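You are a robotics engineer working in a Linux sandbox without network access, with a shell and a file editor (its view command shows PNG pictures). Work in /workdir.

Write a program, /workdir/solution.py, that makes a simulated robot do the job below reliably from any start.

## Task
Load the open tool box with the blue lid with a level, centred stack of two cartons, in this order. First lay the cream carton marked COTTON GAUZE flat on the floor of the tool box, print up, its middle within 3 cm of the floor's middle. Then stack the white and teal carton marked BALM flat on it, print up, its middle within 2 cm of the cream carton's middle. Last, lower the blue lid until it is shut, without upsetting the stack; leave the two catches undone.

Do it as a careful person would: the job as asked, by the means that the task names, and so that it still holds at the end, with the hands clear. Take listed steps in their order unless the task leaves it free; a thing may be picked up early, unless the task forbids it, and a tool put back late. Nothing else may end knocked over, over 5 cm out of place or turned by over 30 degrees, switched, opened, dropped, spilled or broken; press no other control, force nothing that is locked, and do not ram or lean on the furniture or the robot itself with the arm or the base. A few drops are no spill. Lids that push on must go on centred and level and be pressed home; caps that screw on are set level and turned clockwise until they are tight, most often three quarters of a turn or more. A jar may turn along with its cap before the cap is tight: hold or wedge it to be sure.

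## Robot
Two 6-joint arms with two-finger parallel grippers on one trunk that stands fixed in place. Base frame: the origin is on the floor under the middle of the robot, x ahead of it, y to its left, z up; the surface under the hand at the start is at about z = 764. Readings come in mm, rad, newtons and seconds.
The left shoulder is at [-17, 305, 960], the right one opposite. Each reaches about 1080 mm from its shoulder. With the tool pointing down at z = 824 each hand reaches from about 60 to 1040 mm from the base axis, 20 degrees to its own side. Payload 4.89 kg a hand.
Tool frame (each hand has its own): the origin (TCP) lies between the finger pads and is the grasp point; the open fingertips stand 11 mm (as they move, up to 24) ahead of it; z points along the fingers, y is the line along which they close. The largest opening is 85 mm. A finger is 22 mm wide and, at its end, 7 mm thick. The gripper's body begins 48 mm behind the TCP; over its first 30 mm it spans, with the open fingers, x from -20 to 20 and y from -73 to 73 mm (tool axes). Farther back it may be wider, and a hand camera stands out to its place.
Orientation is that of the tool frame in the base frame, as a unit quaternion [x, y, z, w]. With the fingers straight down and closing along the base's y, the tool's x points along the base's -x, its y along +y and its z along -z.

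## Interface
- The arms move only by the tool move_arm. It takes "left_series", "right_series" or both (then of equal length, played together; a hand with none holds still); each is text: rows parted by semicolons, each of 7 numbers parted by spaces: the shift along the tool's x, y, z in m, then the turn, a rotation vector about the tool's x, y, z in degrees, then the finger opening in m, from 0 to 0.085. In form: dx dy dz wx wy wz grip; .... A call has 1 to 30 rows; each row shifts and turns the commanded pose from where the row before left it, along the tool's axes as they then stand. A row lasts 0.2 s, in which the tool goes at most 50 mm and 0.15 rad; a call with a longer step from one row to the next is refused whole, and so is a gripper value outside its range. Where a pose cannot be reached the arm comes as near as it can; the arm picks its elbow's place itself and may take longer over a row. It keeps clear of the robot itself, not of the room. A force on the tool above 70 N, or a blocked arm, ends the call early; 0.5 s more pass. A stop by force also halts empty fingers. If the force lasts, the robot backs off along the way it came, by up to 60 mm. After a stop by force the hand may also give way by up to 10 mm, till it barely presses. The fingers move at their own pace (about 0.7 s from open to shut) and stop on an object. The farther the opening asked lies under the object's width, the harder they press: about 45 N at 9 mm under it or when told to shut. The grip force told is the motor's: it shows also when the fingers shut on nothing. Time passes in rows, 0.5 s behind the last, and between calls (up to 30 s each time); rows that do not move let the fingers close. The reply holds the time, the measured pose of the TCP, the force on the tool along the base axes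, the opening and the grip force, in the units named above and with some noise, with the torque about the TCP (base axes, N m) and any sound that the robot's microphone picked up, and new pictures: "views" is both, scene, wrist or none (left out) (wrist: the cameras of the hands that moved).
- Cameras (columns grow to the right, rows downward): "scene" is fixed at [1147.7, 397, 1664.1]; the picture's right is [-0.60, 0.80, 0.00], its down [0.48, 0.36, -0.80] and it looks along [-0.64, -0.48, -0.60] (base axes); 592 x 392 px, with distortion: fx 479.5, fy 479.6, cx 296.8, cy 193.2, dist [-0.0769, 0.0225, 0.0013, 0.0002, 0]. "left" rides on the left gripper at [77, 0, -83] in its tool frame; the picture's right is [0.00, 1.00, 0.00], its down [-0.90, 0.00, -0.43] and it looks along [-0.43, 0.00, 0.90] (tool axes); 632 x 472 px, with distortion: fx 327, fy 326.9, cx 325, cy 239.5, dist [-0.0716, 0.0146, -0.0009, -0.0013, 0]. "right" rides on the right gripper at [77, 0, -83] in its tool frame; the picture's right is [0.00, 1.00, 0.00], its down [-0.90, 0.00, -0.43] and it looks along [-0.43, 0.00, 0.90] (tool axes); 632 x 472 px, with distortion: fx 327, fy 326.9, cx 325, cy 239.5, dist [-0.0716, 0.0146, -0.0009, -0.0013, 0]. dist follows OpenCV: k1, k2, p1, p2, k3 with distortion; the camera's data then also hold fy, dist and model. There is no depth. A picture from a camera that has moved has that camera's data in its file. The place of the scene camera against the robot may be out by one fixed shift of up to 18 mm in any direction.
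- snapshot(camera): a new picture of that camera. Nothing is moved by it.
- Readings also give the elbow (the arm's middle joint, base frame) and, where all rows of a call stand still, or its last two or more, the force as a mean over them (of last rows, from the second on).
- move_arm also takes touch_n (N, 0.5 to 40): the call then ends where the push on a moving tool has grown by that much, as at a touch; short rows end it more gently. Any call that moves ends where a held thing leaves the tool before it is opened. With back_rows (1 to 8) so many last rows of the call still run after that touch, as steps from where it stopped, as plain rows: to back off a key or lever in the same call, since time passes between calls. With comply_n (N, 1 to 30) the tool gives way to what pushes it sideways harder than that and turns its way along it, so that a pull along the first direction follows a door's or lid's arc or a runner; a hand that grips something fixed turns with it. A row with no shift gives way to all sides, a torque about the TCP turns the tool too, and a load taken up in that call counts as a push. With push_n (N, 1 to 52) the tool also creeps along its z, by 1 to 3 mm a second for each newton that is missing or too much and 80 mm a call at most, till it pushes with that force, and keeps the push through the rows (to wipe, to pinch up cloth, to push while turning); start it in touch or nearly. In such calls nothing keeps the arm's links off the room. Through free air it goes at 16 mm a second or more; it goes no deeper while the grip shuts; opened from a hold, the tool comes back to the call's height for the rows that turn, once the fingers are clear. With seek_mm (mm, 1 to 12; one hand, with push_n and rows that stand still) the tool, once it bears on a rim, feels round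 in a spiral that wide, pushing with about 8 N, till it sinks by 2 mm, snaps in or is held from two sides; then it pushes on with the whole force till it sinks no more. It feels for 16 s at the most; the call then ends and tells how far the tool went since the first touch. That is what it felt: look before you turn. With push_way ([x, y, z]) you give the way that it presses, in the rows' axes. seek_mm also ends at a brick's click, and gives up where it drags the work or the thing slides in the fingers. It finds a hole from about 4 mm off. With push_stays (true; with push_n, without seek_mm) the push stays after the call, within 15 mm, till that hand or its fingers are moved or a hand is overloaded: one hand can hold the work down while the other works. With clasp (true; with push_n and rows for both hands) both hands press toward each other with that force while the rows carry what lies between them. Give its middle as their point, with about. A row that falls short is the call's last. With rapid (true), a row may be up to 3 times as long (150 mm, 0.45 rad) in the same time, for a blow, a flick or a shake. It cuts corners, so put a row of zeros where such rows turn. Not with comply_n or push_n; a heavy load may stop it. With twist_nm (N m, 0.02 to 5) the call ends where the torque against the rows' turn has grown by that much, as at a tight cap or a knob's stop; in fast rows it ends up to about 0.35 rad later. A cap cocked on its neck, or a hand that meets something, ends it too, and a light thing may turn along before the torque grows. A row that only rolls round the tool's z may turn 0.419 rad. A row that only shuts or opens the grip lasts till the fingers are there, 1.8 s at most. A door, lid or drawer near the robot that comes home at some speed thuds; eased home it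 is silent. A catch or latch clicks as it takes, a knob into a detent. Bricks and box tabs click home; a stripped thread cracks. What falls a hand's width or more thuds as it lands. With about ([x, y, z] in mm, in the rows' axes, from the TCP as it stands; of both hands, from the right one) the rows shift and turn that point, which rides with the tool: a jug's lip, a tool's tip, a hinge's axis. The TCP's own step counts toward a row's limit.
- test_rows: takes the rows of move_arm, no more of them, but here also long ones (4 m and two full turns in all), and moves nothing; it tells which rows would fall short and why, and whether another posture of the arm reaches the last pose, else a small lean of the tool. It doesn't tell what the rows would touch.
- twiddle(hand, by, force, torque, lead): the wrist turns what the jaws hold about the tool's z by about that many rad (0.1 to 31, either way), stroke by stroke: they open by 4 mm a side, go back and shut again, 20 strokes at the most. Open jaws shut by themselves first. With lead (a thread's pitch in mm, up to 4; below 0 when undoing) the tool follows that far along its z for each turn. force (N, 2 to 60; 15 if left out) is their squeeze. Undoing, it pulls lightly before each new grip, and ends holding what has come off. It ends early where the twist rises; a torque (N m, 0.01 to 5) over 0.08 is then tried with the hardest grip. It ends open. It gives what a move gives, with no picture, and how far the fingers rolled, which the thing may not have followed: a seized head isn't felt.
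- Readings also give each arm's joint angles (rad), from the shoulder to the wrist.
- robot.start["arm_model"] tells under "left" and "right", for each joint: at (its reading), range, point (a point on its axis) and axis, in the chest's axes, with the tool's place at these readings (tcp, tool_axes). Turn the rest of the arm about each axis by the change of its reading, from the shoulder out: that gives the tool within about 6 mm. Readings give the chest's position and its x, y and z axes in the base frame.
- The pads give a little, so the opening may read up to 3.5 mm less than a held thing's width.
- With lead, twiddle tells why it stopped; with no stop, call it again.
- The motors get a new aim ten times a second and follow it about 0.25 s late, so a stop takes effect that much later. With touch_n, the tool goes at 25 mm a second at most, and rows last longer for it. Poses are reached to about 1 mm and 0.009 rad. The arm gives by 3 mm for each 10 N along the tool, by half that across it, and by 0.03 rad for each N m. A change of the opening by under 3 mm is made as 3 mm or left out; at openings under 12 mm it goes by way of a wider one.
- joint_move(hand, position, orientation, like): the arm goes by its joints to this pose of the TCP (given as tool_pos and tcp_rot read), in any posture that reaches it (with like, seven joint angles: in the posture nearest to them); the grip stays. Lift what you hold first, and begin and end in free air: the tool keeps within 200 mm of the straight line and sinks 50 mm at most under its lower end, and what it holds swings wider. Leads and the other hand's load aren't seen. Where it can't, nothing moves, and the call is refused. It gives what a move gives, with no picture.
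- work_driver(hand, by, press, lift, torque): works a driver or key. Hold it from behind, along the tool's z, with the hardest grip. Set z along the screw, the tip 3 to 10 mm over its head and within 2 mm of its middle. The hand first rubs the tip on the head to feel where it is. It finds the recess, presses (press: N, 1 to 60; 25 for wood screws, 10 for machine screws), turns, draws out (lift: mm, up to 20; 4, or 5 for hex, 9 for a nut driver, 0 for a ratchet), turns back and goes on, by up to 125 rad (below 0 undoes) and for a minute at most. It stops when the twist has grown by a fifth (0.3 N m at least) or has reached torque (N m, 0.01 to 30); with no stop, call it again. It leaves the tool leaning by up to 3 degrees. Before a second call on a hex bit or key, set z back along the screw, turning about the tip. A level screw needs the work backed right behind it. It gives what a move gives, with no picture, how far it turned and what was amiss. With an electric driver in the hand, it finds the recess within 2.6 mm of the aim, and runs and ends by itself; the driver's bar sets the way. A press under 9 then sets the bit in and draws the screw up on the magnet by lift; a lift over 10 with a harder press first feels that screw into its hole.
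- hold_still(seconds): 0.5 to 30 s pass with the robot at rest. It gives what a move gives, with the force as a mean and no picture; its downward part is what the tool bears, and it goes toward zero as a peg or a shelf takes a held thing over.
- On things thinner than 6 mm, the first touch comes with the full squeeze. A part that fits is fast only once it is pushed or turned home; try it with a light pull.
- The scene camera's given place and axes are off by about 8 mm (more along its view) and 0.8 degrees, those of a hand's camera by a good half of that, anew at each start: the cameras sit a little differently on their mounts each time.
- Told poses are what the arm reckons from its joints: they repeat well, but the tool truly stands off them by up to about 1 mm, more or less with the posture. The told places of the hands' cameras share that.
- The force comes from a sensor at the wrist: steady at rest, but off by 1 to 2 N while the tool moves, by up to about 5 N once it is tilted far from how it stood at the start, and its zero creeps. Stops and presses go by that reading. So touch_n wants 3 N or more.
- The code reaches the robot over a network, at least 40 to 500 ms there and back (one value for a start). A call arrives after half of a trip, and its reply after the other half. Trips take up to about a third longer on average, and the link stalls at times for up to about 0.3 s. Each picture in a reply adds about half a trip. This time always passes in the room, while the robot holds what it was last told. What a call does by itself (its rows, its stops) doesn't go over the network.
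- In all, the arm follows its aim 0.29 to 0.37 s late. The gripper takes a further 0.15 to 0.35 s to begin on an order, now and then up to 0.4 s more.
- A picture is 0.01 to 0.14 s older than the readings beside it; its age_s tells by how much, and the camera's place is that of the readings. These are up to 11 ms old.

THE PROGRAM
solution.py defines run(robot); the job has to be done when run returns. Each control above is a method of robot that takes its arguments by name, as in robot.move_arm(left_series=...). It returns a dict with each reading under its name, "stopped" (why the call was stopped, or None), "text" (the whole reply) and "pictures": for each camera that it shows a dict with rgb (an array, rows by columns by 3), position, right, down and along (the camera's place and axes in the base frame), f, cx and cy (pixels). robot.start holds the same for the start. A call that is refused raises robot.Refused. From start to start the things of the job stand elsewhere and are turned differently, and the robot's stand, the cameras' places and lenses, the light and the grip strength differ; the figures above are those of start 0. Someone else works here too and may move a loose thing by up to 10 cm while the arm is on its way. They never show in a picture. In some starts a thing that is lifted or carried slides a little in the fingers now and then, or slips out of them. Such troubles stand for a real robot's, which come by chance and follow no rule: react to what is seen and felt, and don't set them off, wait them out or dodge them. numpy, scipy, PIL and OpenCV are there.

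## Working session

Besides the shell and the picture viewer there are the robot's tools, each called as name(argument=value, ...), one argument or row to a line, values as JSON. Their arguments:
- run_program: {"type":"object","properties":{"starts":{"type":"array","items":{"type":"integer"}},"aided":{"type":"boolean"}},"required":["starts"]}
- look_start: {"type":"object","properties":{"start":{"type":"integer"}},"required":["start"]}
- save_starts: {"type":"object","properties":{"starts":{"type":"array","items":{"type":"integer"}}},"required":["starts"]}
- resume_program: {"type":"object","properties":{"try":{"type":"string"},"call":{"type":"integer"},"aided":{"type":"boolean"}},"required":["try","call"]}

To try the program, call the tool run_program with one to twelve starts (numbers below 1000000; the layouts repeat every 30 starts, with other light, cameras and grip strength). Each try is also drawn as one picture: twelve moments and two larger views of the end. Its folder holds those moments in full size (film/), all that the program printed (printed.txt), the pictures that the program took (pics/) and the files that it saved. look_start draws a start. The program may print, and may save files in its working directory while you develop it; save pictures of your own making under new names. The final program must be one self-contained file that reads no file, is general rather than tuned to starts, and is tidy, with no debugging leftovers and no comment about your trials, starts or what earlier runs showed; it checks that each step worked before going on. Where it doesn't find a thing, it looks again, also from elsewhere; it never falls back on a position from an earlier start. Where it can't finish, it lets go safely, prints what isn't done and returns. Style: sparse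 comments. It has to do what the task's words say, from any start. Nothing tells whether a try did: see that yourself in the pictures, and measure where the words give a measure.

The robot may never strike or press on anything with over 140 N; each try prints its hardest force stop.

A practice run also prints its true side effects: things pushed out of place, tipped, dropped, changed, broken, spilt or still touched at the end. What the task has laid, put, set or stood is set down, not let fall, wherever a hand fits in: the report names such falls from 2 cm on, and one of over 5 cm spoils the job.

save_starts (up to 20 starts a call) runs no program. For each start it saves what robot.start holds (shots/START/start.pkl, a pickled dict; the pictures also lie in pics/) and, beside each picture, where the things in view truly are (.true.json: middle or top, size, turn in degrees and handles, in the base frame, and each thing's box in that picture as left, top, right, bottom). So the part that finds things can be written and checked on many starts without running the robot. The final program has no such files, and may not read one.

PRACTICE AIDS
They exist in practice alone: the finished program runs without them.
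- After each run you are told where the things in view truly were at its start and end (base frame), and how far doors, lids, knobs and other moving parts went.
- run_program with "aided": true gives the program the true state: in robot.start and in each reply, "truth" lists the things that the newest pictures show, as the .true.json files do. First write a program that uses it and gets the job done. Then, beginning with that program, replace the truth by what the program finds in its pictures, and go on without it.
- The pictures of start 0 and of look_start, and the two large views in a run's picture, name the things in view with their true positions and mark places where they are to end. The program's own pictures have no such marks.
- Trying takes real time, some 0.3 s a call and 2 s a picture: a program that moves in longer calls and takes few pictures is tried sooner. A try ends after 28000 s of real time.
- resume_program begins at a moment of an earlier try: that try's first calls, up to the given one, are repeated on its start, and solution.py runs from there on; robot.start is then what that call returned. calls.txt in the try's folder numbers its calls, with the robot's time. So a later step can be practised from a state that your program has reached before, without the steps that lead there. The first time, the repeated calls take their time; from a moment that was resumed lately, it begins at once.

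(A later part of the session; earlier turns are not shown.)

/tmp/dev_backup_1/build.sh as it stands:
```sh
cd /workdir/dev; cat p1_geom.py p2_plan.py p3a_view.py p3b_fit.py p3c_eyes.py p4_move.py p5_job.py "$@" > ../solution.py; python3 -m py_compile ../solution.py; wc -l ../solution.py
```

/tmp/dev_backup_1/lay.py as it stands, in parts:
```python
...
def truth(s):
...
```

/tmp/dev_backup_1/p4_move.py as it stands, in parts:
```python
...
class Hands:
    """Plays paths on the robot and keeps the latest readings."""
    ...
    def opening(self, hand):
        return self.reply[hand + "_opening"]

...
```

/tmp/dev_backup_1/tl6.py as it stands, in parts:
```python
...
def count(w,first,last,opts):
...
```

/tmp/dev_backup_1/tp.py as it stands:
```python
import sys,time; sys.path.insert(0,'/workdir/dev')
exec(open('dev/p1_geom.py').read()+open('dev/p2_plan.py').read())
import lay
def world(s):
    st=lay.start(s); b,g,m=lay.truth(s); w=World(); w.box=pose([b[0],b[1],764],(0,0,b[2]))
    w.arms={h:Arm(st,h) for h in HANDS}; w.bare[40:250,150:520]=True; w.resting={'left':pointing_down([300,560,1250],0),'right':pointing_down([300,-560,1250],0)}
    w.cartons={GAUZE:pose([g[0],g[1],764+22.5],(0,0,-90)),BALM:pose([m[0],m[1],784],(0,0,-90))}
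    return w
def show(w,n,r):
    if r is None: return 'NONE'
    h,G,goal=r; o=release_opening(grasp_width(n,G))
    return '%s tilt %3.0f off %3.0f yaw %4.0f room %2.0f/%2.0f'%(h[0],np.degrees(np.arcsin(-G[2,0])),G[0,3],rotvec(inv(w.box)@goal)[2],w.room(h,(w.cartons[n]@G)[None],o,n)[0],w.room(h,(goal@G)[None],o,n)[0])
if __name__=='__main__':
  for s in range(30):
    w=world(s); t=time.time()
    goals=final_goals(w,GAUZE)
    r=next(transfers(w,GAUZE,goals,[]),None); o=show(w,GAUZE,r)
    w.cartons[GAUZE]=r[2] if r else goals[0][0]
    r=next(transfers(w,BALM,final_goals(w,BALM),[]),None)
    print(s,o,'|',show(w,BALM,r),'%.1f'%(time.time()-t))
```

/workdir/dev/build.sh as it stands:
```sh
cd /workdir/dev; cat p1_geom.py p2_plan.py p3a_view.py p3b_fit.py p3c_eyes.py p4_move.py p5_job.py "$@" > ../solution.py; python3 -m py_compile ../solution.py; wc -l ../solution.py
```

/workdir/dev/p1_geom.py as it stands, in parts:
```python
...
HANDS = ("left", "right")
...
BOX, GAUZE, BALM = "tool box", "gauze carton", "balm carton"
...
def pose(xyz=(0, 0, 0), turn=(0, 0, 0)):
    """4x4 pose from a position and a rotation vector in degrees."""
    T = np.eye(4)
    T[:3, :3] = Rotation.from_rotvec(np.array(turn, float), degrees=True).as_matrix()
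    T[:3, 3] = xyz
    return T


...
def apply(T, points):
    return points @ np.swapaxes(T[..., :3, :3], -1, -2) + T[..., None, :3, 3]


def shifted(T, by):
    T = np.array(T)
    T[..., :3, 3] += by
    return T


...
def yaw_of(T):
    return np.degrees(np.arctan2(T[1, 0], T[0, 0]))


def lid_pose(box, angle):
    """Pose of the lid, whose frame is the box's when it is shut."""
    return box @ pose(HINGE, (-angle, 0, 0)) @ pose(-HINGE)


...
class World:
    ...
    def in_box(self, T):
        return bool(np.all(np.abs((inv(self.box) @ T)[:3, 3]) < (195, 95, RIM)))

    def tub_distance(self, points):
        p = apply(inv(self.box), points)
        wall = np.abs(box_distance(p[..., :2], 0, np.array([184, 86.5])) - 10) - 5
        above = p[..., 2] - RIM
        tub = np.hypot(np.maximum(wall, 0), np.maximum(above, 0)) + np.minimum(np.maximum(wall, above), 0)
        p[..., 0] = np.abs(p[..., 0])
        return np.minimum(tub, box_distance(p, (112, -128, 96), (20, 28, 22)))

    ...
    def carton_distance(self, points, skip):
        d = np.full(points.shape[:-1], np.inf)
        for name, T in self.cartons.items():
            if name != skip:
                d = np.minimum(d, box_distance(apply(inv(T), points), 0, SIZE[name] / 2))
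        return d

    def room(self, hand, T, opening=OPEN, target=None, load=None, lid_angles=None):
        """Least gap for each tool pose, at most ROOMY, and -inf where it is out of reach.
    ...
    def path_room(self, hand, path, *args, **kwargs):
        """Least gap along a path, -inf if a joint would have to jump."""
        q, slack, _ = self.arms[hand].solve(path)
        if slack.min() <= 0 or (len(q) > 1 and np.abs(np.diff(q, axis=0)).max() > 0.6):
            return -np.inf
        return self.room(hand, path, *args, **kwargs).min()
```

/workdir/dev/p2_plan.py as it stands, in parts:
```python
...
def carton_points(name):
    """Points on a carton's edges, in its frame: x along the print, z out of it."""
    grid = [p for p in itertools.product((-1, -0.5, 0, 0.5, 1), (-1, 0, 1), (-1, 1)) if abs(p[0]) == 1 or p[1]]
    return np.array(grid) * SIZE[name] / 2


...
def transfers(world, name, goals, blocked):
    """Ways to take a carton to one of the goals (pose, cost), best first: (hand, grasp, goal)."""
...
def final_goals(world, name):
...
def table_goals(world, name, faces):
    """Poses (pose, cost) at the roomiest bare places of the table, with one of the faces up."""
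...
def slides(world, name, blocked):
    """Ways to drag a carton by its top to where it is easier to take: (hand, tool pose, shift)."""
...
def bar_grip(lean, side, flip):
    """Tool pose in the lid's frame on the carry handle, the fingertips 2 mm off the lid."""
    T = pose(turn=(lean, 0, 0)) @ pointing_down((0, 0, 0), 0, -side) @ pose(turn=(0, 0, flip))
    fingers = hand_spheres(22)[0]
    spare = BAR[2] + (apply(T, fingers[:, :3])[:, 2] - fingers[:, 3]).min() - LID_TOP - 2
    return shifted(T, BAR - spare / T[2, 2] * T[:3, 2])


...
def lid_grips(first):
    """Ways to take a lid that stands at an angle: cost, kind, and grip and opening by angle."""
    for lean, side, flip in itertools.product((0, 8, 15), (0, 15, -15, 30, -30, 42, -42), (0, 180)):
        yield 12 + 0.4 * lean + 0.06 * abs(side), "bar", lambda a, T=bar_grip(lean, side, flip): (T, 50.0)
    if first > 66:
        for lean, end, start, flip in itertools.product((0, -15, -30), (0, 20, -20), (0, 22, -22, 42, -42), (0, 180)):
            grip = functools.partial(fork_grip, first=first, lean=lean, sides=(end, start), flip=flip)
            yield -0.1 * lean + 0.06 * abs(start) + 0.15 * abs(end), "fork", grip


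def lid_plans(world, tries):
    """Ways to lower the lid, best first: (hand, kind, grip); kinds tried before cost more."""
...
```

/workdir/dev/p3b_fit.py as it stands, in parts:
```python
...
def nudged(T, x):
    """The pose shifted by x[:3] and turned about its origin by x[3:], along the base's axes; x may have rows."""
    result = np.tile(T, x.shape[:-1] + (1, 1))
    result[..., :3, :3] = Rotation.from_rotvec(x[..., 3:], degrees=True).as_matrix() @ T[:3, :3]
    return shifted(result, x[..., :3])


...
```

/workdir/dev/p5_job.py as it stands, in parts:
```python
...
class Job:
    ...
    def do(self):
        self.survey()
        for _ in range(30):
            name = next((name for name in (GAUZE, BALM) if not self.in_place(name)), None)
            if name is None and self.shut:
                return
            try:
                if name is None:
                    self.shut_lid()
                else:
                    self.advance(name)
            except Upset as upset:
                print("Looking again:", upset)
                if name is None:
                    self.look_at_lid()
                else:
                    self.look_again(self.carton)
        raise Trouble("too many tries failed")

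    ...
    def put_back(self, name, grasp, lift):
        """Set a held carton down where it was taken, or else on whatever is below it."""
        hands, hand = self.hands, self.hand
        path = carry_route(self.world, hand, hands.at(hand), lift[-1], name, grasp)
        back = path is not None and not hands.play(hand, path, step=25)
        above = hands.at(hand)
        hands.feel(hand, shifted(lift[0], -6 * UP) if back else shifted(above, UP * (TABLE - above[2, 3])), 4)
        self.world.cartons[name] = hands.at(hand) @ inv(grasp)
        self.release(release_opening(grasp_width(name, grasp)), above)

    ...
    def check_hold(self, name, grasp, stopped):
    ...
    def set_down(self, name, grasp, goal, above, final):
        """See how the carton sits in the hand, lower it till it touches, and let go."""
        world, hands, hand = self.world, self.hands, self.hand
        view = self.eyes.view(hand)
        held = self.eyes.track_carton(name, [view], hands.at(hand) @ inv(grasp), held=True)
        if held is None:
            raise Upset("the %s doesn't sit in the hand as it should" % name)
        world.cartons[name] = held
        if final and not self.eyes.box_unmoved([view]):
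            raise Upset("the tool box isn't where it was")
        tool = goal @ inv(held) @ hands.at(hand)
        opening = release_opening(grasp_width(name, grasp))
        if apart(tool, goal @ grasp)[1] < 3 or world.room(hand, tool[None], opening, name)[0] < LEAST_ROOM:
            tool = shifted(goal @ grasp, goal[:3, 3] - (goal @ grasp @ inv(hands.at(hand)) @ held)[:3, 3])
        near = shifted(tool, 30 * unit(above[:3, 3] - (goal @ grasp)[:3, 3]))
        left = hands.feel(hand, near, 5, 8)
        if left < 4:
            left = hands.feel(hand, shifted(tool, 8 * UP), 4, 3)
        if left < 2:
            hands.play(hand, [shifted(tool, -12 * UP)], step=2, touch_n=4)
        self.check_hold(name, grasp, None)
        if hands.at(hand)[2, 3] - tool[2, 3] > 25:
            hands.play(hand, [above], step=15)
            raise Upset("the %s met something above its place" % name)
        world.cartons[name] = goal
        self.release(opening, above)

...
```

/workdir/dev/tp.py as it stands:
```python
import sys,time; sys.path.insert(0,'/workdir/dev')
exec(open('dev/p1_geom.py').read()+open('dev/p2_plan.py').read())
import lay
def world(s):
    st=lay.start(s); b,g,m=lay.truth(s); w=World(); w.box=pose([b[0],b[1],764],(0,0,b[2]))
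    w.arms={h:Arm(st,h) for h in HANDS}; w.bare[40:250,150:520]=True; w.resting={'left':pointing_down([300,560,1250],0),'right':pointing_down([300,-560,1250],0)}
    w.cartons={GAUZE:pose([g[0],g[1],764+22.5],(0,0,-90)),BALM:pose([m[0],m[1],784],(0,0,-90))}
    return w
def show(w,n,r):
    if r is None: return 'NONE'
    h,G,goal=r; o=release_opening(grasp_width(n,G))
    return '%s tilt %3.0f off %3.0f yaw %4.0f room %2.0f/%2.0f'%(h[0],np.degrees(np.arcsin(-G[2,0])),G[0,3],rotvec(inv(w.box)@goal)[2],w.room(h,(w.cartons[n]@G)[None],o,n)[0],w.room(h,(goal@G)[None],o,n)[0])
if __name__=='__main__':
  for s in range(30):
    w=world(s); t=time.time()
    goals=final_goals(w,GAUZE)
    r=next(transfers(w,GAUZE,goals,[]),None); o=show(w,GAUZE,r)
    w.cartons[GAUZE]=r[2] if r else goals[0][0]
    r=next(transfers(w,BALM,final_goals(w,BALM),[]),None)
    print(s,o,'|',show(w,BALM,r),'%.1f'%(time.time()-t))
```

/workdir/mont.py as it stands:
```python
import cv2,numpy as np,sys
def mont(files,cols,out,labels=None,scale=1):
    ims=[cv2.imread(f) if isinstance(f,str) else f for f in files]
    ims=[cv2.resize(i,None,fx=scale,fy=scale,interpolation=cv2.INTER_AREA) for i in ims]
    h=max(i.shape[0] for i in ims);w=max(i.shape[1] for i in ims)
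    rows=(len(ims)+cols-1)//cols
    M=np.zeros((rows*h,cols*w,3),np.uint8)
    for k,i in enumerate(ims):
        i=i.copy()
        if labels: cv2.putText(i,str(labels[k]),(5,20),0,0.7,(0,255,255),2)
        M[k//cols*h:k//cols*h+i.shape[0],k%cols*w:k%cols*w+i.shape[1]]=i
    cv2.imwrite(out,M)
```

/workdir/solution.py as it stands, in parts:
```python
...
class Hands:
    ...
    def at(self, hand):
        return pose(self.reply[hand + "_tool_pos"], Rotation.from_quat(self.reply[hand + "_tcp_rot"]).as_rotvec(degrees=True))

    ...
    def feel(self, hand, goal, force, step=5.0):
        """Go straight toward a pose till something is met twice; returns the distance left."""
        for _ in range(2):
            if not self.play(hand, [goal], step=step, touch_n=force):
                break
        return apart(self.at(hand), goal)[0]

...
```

View /workdir/m.png

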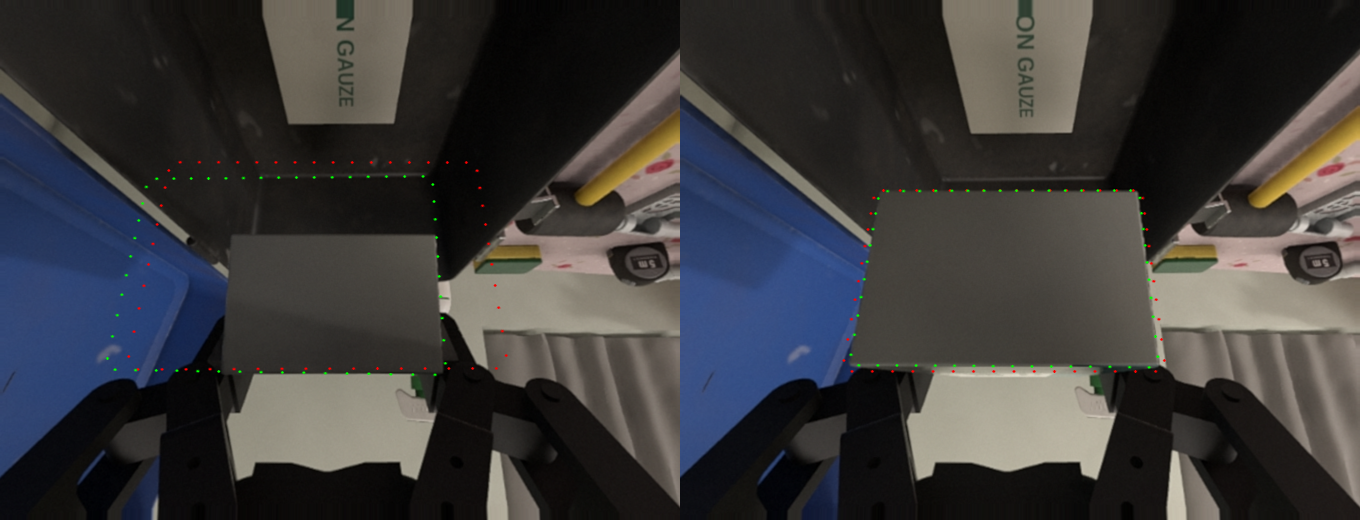

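```bash
cd /workdir; cat dev/tl4.py dev/tl7.py dev/lay.py | head -70; python3 - <<'E'
import sys; sys.path.insert(0,'dev'); import lay, numpy as np
for s in range(30):
    b,g,m=lay.truth(s); print(s,np.round(b),np.round(g[:2]),np.round(m[:2]))
E
```

```text
exec(open('dev/tp.py').read().split("if __name__")[0])
for s in range(30):
    w=world(s); w.cartons={}; t=time.time()
    P=lid_plans(w,[]); p=P[0] if P else None
    print(s,sum(p[1]=='fork' for p in P),sum(p[1]=='bar' for p in P),p and (p[0][0],p[1],getattr(p[2],'keywords',None) and list(p[2].keywords.values())[1:] or p[2](0)[0][:3,2].round(2).tolist()),'%.1f'%(time.time()-t))
exec(open('data.py').read())
for run in RUNS:
    S=views(run); out=[]; x0=true_x(S[7]); rng=np.random.default_rng(0)
    for i,s in enumerate(S):
        if not ('transfer/confirm' in s['tag'] or 'set_down' in s['tag'] or 'lid' in s['tag']): continue
        tx=true_x(s); v=s['view']; sol=[(true_carton(s,n),SIZE[n]/2+2) for n in SIZE]
        g=tx+rng.normal(size=4)*(2,2,0.4,1)
        x,sup=fit_box([v],g,np.array([4,4,0.8,3.]),(6,3,2),sol)
        _,bad=fit_box([v],g+(25,25,0,0),np.array([4,4,0.8,3.]),(6,3,2),sol)
        f=lambda sup:' '.join('%d/%.2f'%(len(a),a.mean() if len(a) else 0) for a in sup)
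        print(run,i,s['tag'][-10:],round(tx[3]),dx(x,tx).round(1),f(sup),'| moved',f(bad))
    if run=='012_start1': break
import json,pickle,numpy as np
def truth(s):
    T={}
    for c in ['scene','left','right']:
        for t in json.load(open(f'/workdir/shots/{s}/pics/000_{c}.true.json'))['things']: T.setdefault(t['name'],{}).update(t)
    l=T['tool box lid']; h=np.array(l['centre'][:2])-l['pivot'][:2]
    if 'top' in T.get('tool box',{}): b=T['tool box']['top'][:2]+[T['tool box']['yaw']]
    else:
        a=np.arctan2(-l['axis'][1],-l['axis'][0]); b=[l['pivot'][0]+106*np.sin(a),l['pivot'][1]-106*np.cos(a),np.degrees(a)]
    return np.array(b,float),T['gauze box']['centre'],T['balm box']['centre']
def start(s): return pickle.load(open(f'/workdir/shots/{s}/start.pkl','rb'))
0 [ 684. -231.  169.] [273.   6.] [265. 250.]
1 [757. -94. 178.] [437.  80.] [292.  37.]
2 [750. -90. 180.] [419. -19.] [339.  25.]
3 [654.   9. 172.] [360. -74.] [436. 424.]
4 [580. -11. 180.] [280. 192.] [266.  46.]
5 [662. -45.  86.] [ 443. -105.] [288. 302.]
6 [686.   4. 174.] [283. -84.] [348. 441.]
7 [751. -74. 175.] [266. 218.] [346. 299.]
8 [750. -40. 180.] [461. -60.] [267. 209.]
9 [ 713. -253.  165.] [ 302. -126.] [497. 221.]
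10 [696. -51. -23.] [369.  71.] [328. 240.]
11 [750. -40. 180.] [428.  61.] [394. 474.]
12 [ 614.  -35. -169.] [283. -55.] [352. 380.]
13 [ 770.  -77. -177.] [ 380. -136.] [271. 143.]
14 [ 664.  -67. -161.] [ 292. -109.] [339. 216.]
15 [ 646.    8. -170.] [269. -67.] [276. 147.]
16 [ 750. -140.  180.] [ 327. -151.] [283. 236.]
17 [666. -65. 173.] [322.  76.] [254. 294.]
18 [ 836. -108.  172.] [444. -26.] [342. 250.]
19 [661. -46. 154.] [336.  18.] [353. 470.]
20 [ 625.  -74. -175.] [ 355. -168.] [357. 375.]
21 [ 660. -153.  -30.] [279.  22.] [341. 202.]
22 [ 700. -200.  175.] [ 361. -214.] [325. 253.]
23 [689. -15. 177.] [293. -35.] [430. 475.]
24 [750. -90. 180.] [ 423. -120.] [314. 202.]
25 [750. -40. 180.] [286. 101.] [432. 160.]
26 [705. -49. -90.] [470.  60.] [329. 376.]
27 [ 882. -178.  169.] [393.   3.] [271. 257.]
28 [ 670. -153. -179.] [329. -55.] [440. 298.]
29 [662. -83. 162.] [370. -85.] [343.  56.]
```

```bash
cd /workdir; cat > dev/tcov.py <<'E'
exec(open('dev/tp.py').read().split("if __name__")[0])
mode=sys.argv[1]; rng=np.random.default_rng(int(sys.argv[2]))
def chain(w):
    log=''
    for n in (GAUZE,BALM):
        for k in range(5):
            r=next(transfers(w,n,final_goals(w,n),[]),None)
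            if r: w.cartons[n]=r[2]; log+='F'; break
            r=next(slides(w,n,[]),None)
            if r: w.cartons[n]=shifted(w.cartons[n],r[2]); log+='s'; continue
            r=next(transfers(w,n,table_goals(w,n,['print']),[]),None)
            if r: w.cartons[n]=r[2]; log+='t'; continue
            return log+'X'
        else: return log+'X'
    return log
if mode=='small':
    for s in (5,18,27,19,16,13,1,26,10,21):
        out=[]
        for k in range(12):
            w=world(s); w.box=nudged(w.box,rng.normal(size=6)*(3,3,0,0,0,0.7)) if 0 else shifted(w.box,(*rng.normal(size=2)*3,0))@pose(turn=(0,0,rng.normal()*0.7)); w.lid=105+rng.normal()
            c=chain(w) if k<5 else ''; w.cartons={}; out.append('%d%s'%(len(lid_plans(w,[])),c))
        print(s,*out,flush=True)
else:
    bad=0
    for k in range(int(sys.argv[3])):
        s=k%30
        while True:
            w=world(s); w.box=shifted(w.box,(*rng.normal(size=2)*30,0))@pose(turn=(0,0,rng.normal()*8))
            for n in w.cartons: w.cartons[n]=shifted(w.cartons[n],(*rng.normal(size=2)*25,0))
            P={n:apply(T,carton_points(n))[None] for n,T in w.cartons.items()}
            if all(min(w.tub_distance(P[n]).min(),w.carton_distance(P[n],n).min())>18 and not w.in_box(w.cartons[n]) and w.cartons[n][0,3]>245 for n in P): break
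        d=(s,w.box[:2,3].round().tolist(),round(yaw_of(w.box)),[T[:2,3].round().tolist() for T in w.cartons.values()])
        c=chain(w); w.cartons={}; L=len(lid_plans(w,[]))
        if 'X' in c or L==0: bad+=1; print(*d,c,L,flush=True)
    print('bad',bad)
E
(python3 dev/tcov.py small 0 > /tmp/a.txt &  python3 dev/tcov.py big 1 150 > /tmp/b.txt; wait); cat /tmp/a.txt /tmp/b.txt
```

```text
5 3sFF 2sFF 3sFF 3stFF 2sFF 3 7 3 3 0 3 0
18 2FF 2FF 2FF 2FF 2FF 2 2 0 2 2 0 2
27 2FF 2FF 2FF 2FF 2FF 2 2 2 2 2 2 2
19 5FF 5FF 5FF 5FF 5FF 5 5 5 5 5 5 5
16 6FF 8FF 8FF 6FF 7FF 7 8 7 6 7 6 8
13 8FF 8FF 8FF 8FF 8FF 10 10 8 8 8 8 10
1 13FF 8FF 8FF 11FF 8FF 8 8 10 8 8 8 8
26 23FF 14FF 8FF 5FF 14FF 9 16 13 13 13 5 8
10 25FF 25FF 25FF 15FF 13FF 19 13 25 25 25 13 25
21 25FF 40FF 25FF 30FF 40FF 40 40 40 40 40 25 35
19 [686.0, -63.0] 145 [[352.0, 51.0], [365.0, 474.0]] FF 0
19 [657.0, -33.0] 140 [[330.0, 15.0], [343.0, 488.0]] FF 0
26 [758.0, -70.0] -90 [[479.0, 17.0], [289.0, 430.0]] FF 0
5 [699.0, -56.0] 88 [[495.0, -88.0], [334.0, 340.0]] sX 9
19 [704.0, -62.0] 140 [[341.0, 36.0], [285.0, 473.0]] FF 0
27 [931.0, -176.0] 169 [[385.0, -12.0], [275.0, 247.0]] tttttX 2
bad 6
```

```bash
cd /workdir; cat > dev/tl8.py <<'E'
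exec(open('dev/tp.py').read().split("if __name__")[0])
def rooms(w,grips):
    angles=np.linspace(w.lid,0,22); lids=np.array([lid_pose(w.box,a) for a in angles]); out=[]
    for key,grip in grips:
        tools,op=zip(*[grip(a) for a in angles]); path=lids@np.array(tools)
        for h in HANDS:
            r=np.concatenate([w.room(h,path[p],max(op[p]),'lid',None,angles[p]) for p in (slice(0,11),slice(11,None))])
            pr=w.path_room(h,path,max(op),'lid',None,angles)
            if np.isfinite(pr):
                so=[w.room(h,(path[k]@pose((0,0,-d)))[None],op[k],'lid',None,[angles[k]])[0] for k,d in((0,20),(-1,10))]
                out.append((round(min(r.min(),*so),1),h[0],key,'at',int(angles[r.argmin()]),round(r.min(),1),np.round(so,1).tolist()))
    return sorted(out,reverse=True)
bars=[(('bar',l,s,f),lambda a,T=bar_grip(l,s,f):(T,50.)) for l in (-15,-8,0,8,15,22) for s in (0,15,-15,30,-30,36,-36,42,-42,50,-50) for f in (0,180)]
forks=[(('fork',l,e,s,f),functools.partial(fork_grip,first=105,lean=l,sides=(e,s),flip=f)) for l in (0,-15,-30,-45) for e in (0,20,-20,35,-35) for s in (0,22,-22,42,-42,55,-55) for f in (0,180)]
for s,b in ((5,None),(18,None),(27,None),(19,(686,-63,145)),(19,(704,-62,140)),(26,(758,-70,-90))):
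    w=world(s); w.cartons={}
    if b: w.box=pose((*b[:2],764),(0,0,b[2]))
    print(s,b)
    for G in (bars,forks):
        for r in rooms(w,G)[:4]: print('  ',str(r).replace('np.float64',''))
E
python3 dev/tl8.py
```

```text
5 None
   ((16.9), 'r', ('bar', 22, -15, 180), 'at', 0, (16.9), [25.0, 21.6])
   ((16.9), 'r', ('bar', 22, -15, 0), 'at', 0, (16.9), [17.8, 21.6])
   ((15.6), 'r', ('bar', 22, -30, 180), 'at', 35, (22.1), [15.6, 23.9])
   ((15.6), 'r', ('bar', 22, -30, 0), 'at', 35, (22.1), [15.6, 23.9])
   ((-96.5), 'r', ('fork', 0, 35, 55, 180), 'at', 0, (-96.5), [-25.6, -91.2])
   ((-96.5), 'r', ('fork', 0, 35, 55, 0), 'at', 0, (-96.5), [10.1, -91.2])
   ((-96.5), 'r', ('fork', 0, 35, 42, 180), 'at', 0, (-96.5), [7.2, -91.2])
   ((-96.5), 'r', ('fork', 0, 35, 42, 0), 'at', 0, (-96.5), [25.0, -91.2])
18 None
   ((17.3), 'r', ('bar', 22, 42, 180), 'at', 35, (17.3), [25.0, 24.2])
   ((11.8), 'r', ('bar', 15, 42, 180), 'at', 105, (11.8), [11.8, 25.0])
   ((11.8), 'r', ('bar', 15, 42, 0), 'at', 105, (11.8), [11.8, 19.0])
   ((9.8), 'r', ('bar', 22, 42, 0), 'at', 0, (9.8), [25.0, 11.6])
   ((3.5), 'r', ('fork', -30, -35, 0, 180), 'at', 10, (3.5), [10.8, 22.1])
   ((2.7), 'r', ('fork', 0, -35, -42, 180), 'at', 70, (2.7), [15.0, 22.1])
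   ((2.7), 'l', ('fork', -30, -20, -42, 180), 'at', 105, (2.7), [10.2, 25.0])
   ((2.7), 'l', ('fork', -30, -35, -42, 180), 'at', 105, (2.7), [10.2, 22.1])
27 None
   ((17.3), 'r', ('bar', 22, 42, 180), 'at', 70, (17.3), [25.0, 24.2])
   ((11.8), 'r', ('bar', 15, 42, 180), 'at', 105, (11.8), [11.8, 25.0])
   ((7.9), 'r', ('bar', 15, 42, 0), 'at', 0, (7.9), [11.8, 9.1])
   ((4.5), 'r', ('bar', 22, 36, 180), 'at', 105, (10.2), [4.5, 25.0])
   ((1.8), 'r', ('fork', -30, -35, 0, 180), 'at', 105, (1.8), [3.1, 22.1])
   ((0.7), 'r', ('fork', -45, -35, 0, 180), 'at', 105, (0.7), [9.5, 22.1])
   ((-22.7), 'r', ('fork', 0, -35, 0, 0), 'at', 10, (-22.7), [25.0, -4.5])
   ((-22.7), 'r', ('fork', 0, -35, -22, 0), 'at', 10, (-22.7), [25.0, -4.5])
19 (686, -63, 145)
   ((23.9), 'r', ('bar', 22, 15, 180), 'at', 105, (25.0), [23.9, 25.0])
   ((23.9), 'r', ('bar', 22, 15, 0), 'at', 105, (25.0), [23.9, 25.0])
   ((-6.5), 'r', ('bar', 8, -36, 180), 'at', 0, (-6.5), [21.9, 1.5])
   ((-6.6), 'r', ('bar', -15, -42, 180), 'at', 0, (-2.2), [-1.4, -6.6])
   ((-9.9), 'l', ('fork', 0, -20, -22, 0), 'at', 0, (-8.5), [25.0, -9.9])
   ((-9.9), 'l', ('fork', 0, -20, -42, 0), 'at', 0, (-8.5), [7.2, -9.9])
   ((-9.9), 'l', ('fork', -15, -20, 0, 0), 'at', 0, (-8.5), [7.8, -9.9])
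   ((-9.9), 'l', ('fork', -15, -20, -22, 0), 'at', 0, (-8.5), [25.0, -9.9])
19 (704, -62, 140)
   ((24.3), 'r', ('bar', 22, 15, 180), 'at', 105, (25.0), [24.3, 25.0])
   ((24.3), 'r', ('bar', 22, 15, 0), 'at', 105, (25.0), [24.3, 25.0])
   ((10.0), 'r', ('bar', 22, 50, 0), 'at', 5, (13.3), [10.0, 19.2])
   ((2.9), 'r', ('bar', 22, 50, 180), 'at', 5, (2.9), [10.0, 8.8])
   ((-22.7), 'l', ('fork', 0, -35, -22, 0), 'at', 10, (-22.7), [25.0, -4.5])
   ((-22.7), 'l', ('fork', 0, -35, -42, 0), 'at', 10, (-22.7), [7.2, -4.5])
   ((-22.7), 'l', ('fork', -15, -35, 0, 0), 'at', 10, (-22.7), [12.5, -4.5])
   ((-22.7), 'l', ('fork', -15, -35, -22, 0), 'at', 10, (-22.7), [25.0, -4.5])
26 (758, -70, -90)
   ((2.7), 'r', ('fork', -30, 20, -42, 180), 'at', 105, (2.7), [10.2, 25.0])
   ((2.7), 'r', ('fork', -30, 0, -42, 180), 'at', 105, (2.7), [10.2, 25.0])
   ((2.7), 'r', ('fork', -30, -20, -42, 180), 'at', 105, (2.7), [10.2, 25.0])
   ((2.7), 'r', ('fork', -30, -35, -42, 180), 'at', 105, (2.7), [10.2, 22.1])
```

```bash
cd /workdir; cat runs/012_start18/printed.txt | tail -8; ls runs/012_start18/pics | tail -8; python3 - <<'E'
import glob,cv2
from mont import mont
f=sorted(glob.glob('runs/012_start18/pics/*.png'))[-6:]
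mont(f,3,'m.png',[x[-14:] for x in f],0.8)
E
```

```text
held gauz [-0.   0.6  0.3] 0 0
held balm [-0.5  0.1  0.5] 0 0
lid 105.0 ('right', 'tip') [0, (0, -22), 0]
lid 105.0 ('right', 'tip') [0, (0, -22), 0]
lid 105.0 ('right', 'bar') [-0.67  0.18 -0.72]
Done.
090_right.json
090_right.png
094_right.json
094_right.png
106_right.json
106_right.png
109_right.json
109_right.png
```

View /workdir/m.png

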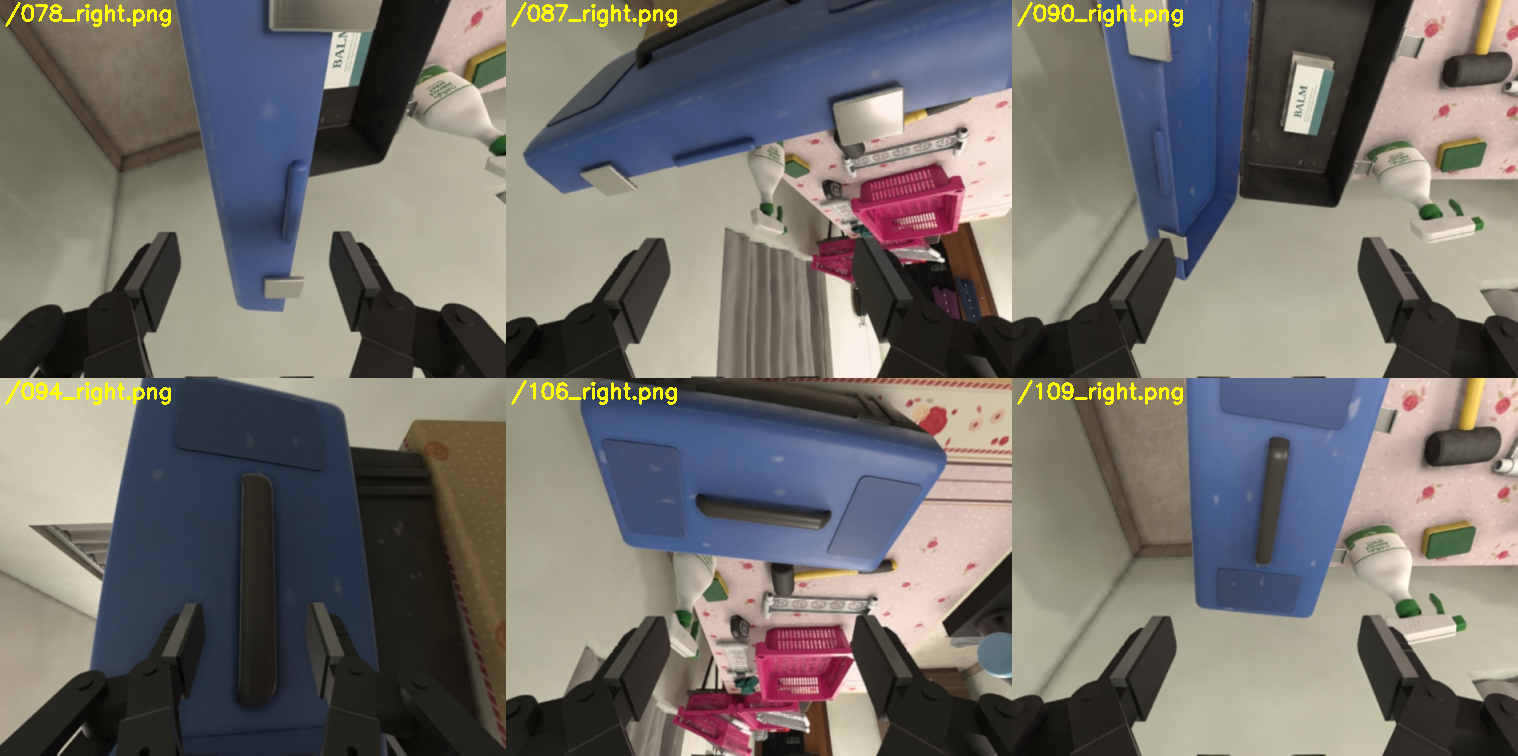

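```bash
cd /workdir/dev; python3 - <<'E'
def sub(f,a,b):
    s=open(f).read(); assert s.count(a)==1,(f,a,s.count(a)); open(f,'w').write(s.replace(a,b))
f='p2_plan.py'
sub(f,"itertools.product((0, 8, 15), (0, 15, -15, 30, -30, 42, -42), (0, 180))","itertools.product((0, 8, 15, 18, 22), (0, 15, -15, 30, -30, 42, -42), (0, 180))")
sub(f,"itertools.product((0, -15, -30), (0, 20, -20), (0, 22, -22, 42, -42), (0, 180))","itertools.product((0, -15, -26), (0, 20, -20), (0, 22, -22, 42, -42), (0, 180))")
E
cat > lidonly.py <<'E'
Job.in_place=lambda s,n:True
_lg=lid_grips
def lid_grips(first):
    for c,k,g in _lg(first):
        if k=='bar' and c>=12+0.4*22-0.01 and abs(g(0)[0][1,2])>0.26 and abs(np.degrees(np.arctan2(g(0)[0][1,2],-g(0)[0][2,2])))>20: yield c,k,g
_sg=Hands.set_grip
def sg(s,h,o):
    _sg(s,h,o); print('grip',o,s.opening(h),s.reply[h+'_wrist_force'])
Hands.set_grip=sg
_rel=Job.release
def rel(self,o,a):
    print('release lid %.1f'%self.world.lid,self.hands.opening(self.hand),self.hands.reply[self.hand+'_wrist_force']); return _rel(self,o,a)
Job.release=rel
E
sh build.sh dbg.py lidonly.py
```

```text
1638 ../solution.py
```

run_program(
  starts=[5,18,27,19],
  aided=true,
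)

```text
start 5: the program ran to its end; ended at 93 s after 31 calls; force stops 0; side effects: none; picture: runs/024_start5/film.png
truly, at the start (base frame, mm): gauze box middle [443.0, -105.0, 786.0], turned -90.0 degrees; balm box middle [288.0, 302.0, 784.0], turned -90.0 degrees; tool box lid middle [488.0, -34.0, 983.0], turned to 105.0 degrees (shut 0.0, open 105.0)
truly, at the end (base frame, mm): gauze box middle [443.0, -105.0, 786.0], turned -90.0 degrees; balm box middle [288.0, 302.0, 784.0], turned -90.0 degrees; tool box lid middle [663.0, -45.0, 930.0], turned to -0.0 degrees (shut 0.0, open 105.0)
truly, parts that move: tool box lid turns from 0 (shut) to 105 (open) degrees: 105 at the start, -0 to 105 on the way, -0 at the end; right tool box catch turns from 0 (shut) to 100 (open) degrees: 100 at the start, 100 to 100 on the way, 100 at the end; left tool box catch turns from 0 (shut) to 100 (open) degrees: 100 at the start, 100 to 100 on the way, 100 at the end; spray bottle trigger turns from 0 (shut) to 20 (open) degrees: -0 at the start, -0 to -0 on the way, -0 at the end
lid 104 11 ('left', 'bar')
grip 18 22.0 [2.5, 1.5, 1.8]
release lid 0.0 22.0 [-6.3, 1.0, 5.7]
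grip 50.0 50.0 [-0.6, -1.5, 2.4]
Done.

start 18: the program ran to its end; ended at 107 s after 35 calls; force stops 0; side effects: none; picture: runs/024_start18/film.png
truly, at the start (base frame, mm): gauze box middle [444.0, -26.0, 786.0], turned -90.0 degrees; tool box top [836.0, -108.0, 768.0], turned 172.0 degrees; balm box middle [342.0, 250.0, 784.0], turned -90.0 degrees; tool box lid middle [810.0, -281.0, 983.0], turned to 105.0 degrees (shut 0.0, open 105.0); right tool box catch middle [745.0, 41.0, 855.0], turned to 100.0 degrees (shut 0.0, open 100.0)
truly, at the end (base frame, mm): gauze box middle [444.0, -26.0, 786.0], turned -90.0 degrees; tool box top [837.0, -108.0, 768.0], turned 172.0 degrees; balm box middle [342.0, 250.0, 784.0], turned -90.0 degrees; tool box lid middle [837.0, -105.0, 930.0], turned to -0.0 degrees (shut 0.0, open 105.0)
truly, parts that move: tool box lid turns from 0 (shut) to 105 (open) degrees: 105 at the start, -0 to 105 on the way, -0 at the end; right tool box catch turns from 0 (shut) to 100 (open) degrees: 100 at the start, 100 to 100 on the way, 100 at the end; left tool box catch turns from 0 (shut) to 100 (open) degrees: 100 at the start, 100 to 100 on the way, 100 at the end; spray bottle trigger turns from 0 (shut) to 20 (open) degrees: -0 at the start, -0 to -0 on the way, -0 at the end
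lid 105 2 ('right', 'bar')
grip 18 22.0 [0.4, -2.4, -1.1]
release lid 0.0 22.0 [-0.4, -5.3, 1.3]
grip 50.0 49.6 [3.4, -2.1, 1.3]
Done.

start 27: the program ran to its end; ended at 97 s after 32 calls; force stops 0; side effects: none; picture: runs/024_start27/film.png
truly, at the start (base frame, mm): gauze box middle [393.0, 3.0, 786.0], turned -90.0 degrees; tool box top [882.0, -178.0, 768.0], turned 169.0 degrees; balm box middle [271.0, 257.0, 784.0], turned -90.0 degrees; tool box lid middle [849.0, -349.0, 983.0], turned to 105.0 degrees (shut 0.0, open 105.0)
truly, at the end (base frame, mm): gauze box middle [393.0, 3.0, 786.0], turned -90.0 degrees; tool box top [881.0, -179.0, 768.0], turned 169.0 degrees; balm box middle [271.0, 257.0, 784.0], turned -90.0 degrees; tool box lid middle [882.0, -177.0, 930.0], turned to -0.0 degrees (shut 0.0, open 105.0)
truly, parts that move: tool box lid turns from 0 (shut) to 105 (open) degrees: 105 at the start, -0 to 105 on the way, -0 at the end; right tool box catch turns from 0 (shut) to 100 (open) degrees: 100 at the start, 100 to 100 on the way, 100 at the end; left tool box catch turns from 0 (shut) to 100 (open) degrees: 100 at the start, 100 to 100 on the way, 100 at the end; spray bottle trigger turns from 0 (shut) to 20 (open) degrees: -0 at the start, -0 to -0 on the way, -0 at the end
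lid 104 1 ('right', 'bar')
grip 18 22.0 [-1.3, 1.4, -1.5]
release lid 0.0 22.0 [0.0, -2.9, -2.1]
grip 50.0 49.6 [2.0, -0.3, 1.9]
Done.

start 19: the program ran to its end; ended at 98 s after 32 calls; force stops 0; side effects: none; picture: runs/024_start19/film.png
truly, at the start (base frame, mm): gauze box middle [336.0, 18.0, 786.0], turned -90.0 degrees; tool box top [661.0, -46.0, 768.0], turned 154.0 degrees; balm box middle [353.0, 470.0, 784.0], turned -90.0 degrees; tool box lid middle [584.0, -203.0, 983.0], turned to 105.0 degrees (shut 0.0, open 105.0); right tool box catch middle [620.0, 124.0, 855.0], turned to 100.0 degrees (shut 0.0, open 100.0); tool box middle [661.0, -46.0, 825.0], turned 154.0 degrees
truly, at the end (base frame, mm): gauze box middle [336.0, 18.0, 786.0], turned -90.0 degrees; tool box top [664.0, -47.0, 768.0], turned 154.0 degrees; balm box middle [353.0, 470.0, 784.0], turned -90.0 degrees; tool box lid middle [665.0, -44.0, 930.0], turned to -0.0 degrees (shut 0.0, open 105.0)
truly, parts that move: tool box lid turns from 0 (shut) to 105 (open) degrees: 105 at the start, -0 to 105 on the way, -0 at the end; right tool box catch turns from 0 (shut) to 100 (open) degrees: 100 at the start, 100 to 100 on the way, 100 at the end; left tool box catch turns from 0 (shut) to 100 (open) degrees: 100 at the start, 100 to 100 on the way, 100 at the end; spray bottle trigger turns from 0 (shut) to 20 (open) degrees: -0 at the start, -0 to -0 on the way, -0 at the end
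lid 105 2 ('right', 'bar')
grip 18 22.0 [-1.5, 0.1, 3.0]
release lid 0.0 22.0 [-5.4, -2.8, 10.6]
grip 50.0 50.0 [1.0, -0.3, 2.8]
Done.
```

```bash
cd /workdir/dev; python3 - <<'E'
def sub(f,a,b):
    s=open(f).read(); assert s.count(a)==1,(f,a,s.count(a)); open(f,'w').write(s.replace(a,b))
f='p5_job.py'
sub(f,'''        above = hands.at(hand)
        hands.feel(hand, shifted(lift[0]''','''        self.check_hold(name, grasp, None)
        above = hands.at(hand)
        hands.feel(hand, shifted(lift[0]''')
sub(f,"for _ in range(30):","for _ in range(25):")
E
sh build.sh; cd ..; python3 -m pyflakes solution.py 2>&1 | head; awk 'length>120{print FILENAME":"FNR": "$0}' dev/p[1-5]*.py; python3 - <<'E'
import re,ast
s=open('/workdir/solution.py').read(); t=ast.parse(s)
names=[n.name for n in ast.walk(t) if isinstance(n,(ast.FunctionDef,ast.ClassDef))]+re.findall(r'\b[A-Z_]{3,}\b',s)+re.findall(r'self\.(\w+)',s)
print([n for n in set(names) if len(re.findall(r'\b%s\b'%n,s))<2])
for f in ast.walk(t):
    if isinstance(f,ast.FunctionDef):
        st={n.id for n in ast.walk(f) if isinstance(n,ast.Name) and isinstance(n.ctx,ast.Store)}|{a.arg for a in f.args.args}; ld={n.id for n in ast.walk(f) if isinstance(n,ast.Name) and isinstance(n.ctx,ast.Load)}
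        if st-ld-{'_','self'}: print(f.name,st-ld)
E
```

```text
1585 ../solution.py
python3.13: No module named pyflakes
dev/p1_geom.py:122:     x, y = np.meshgrid(*[low + np.arange(0, n * MAP_STEP, step) for low, n in zip(MAP_CORNER, MAP_CELLS)], indexing="ij")
dev/p2_plan.py:169:                 room[(np.linalg.norm(tools[:, :3, 3] - T[:3, 3], axis=1) < 20) & (tools[:, :3, 2] @ T[:3, 2] > 0.93)] = -20
dev/p2_plan.py:212:     free = world.bare & ((world.carton_distance(points, name) > 20) & np.any(local[..., :2] > (230, 200), axis=-1)).reshape(MAP_CELLS)
dev/p2_plan.py:264:             stations = [shifted(tools, part * shift) @ pose((0, 0, -back)) for part in (0, 0.5, 1) for back in (0, 25, 50)]
dev/p2_plan.py:294:     tcp = (along + 11 * cos * np.clip(side / 15, -1, 1) - tip * sin, depth - tip * cos - 11 * abs(sin), opening / 2 - play)
dev/p2_plan.py:327:                 (before, near), (after, far) = (stand_off(world, hand, path[k], openings[k], angles[k]) for k in (0, -1))
dev/p3a_view.py:60:         seen = cv2.resize(np.uint8(self.sees(points[::2, ::2], solids)), points.shape[1::-1], interpolation=cv2.INTER_NEAREST)
dev/p3b_fit.py:158:         return [[Trace(view, view.colour, poses[0], carton_edges(view, poses[0], name), 3, reach, solids) for view in views]]
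dev/p3b_fit.py:210:     return [(scores[:, k].max(), places[k], yaws[scores[:, k].argmax()]) for k in peaks(scores.max(axis=0), places, 25, 5)]
dev/p3b_fit.py:217:     return tub, tub @ nudged(pose(HINGE), np.concatenate([none, none, none, -X[..., 3:], none, none], axis=-1)) @ pose(-HINGE)
dev/p3b_fit.py:239:         return sum(sample(image, view.project(p)[0]).sum(axis=1) for view, own in zip(views, images) for image, p in zip(own, parts))
dev/p3b_fit.py:248:         return [[Trace(view, -view.colour[..., 0], poses[0], silhouette(view, poses[0], TUB_HULL), 6, reach, [lid, *solids])
dev/p3c_eyes.py:55:         supports = fit_box(views, self.box_at(self.world.lid), np.array([2, 2, 0.4, 1]), (5, 3, 2), self.carton_solids())[1]
dev/p4_move.py:14:         return pose(self.reply[hand + "_tool_pos"], Rotation.from_quat(self.reply[hand + "_tcp_rot"]).as_rotvec(degrees=True))
dev/p5_job.py:175:         steps = [lambda: self.slide(name), lambda: self.transfer(name, table_goals(self.world, name, [top_face(carton)]))]
dev/p5_job.py:247:             self.hands.feel(hand, shifted(self.hands.at(hand), UP * max(0, TABLE + RIM + 90 - self.hands.at(hand)[2, 3])), 8, 10)
['TCP', 'MORPH_OPEN', 'INTER_LINEAR', 'MORPH_CLOSE', 'BORDER_CONSTANT', 'INTER_CUBIC', 'BORDER_REPLICATE', 'INTER_NEAREST', 'run']
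silhouette {'depth'}
```

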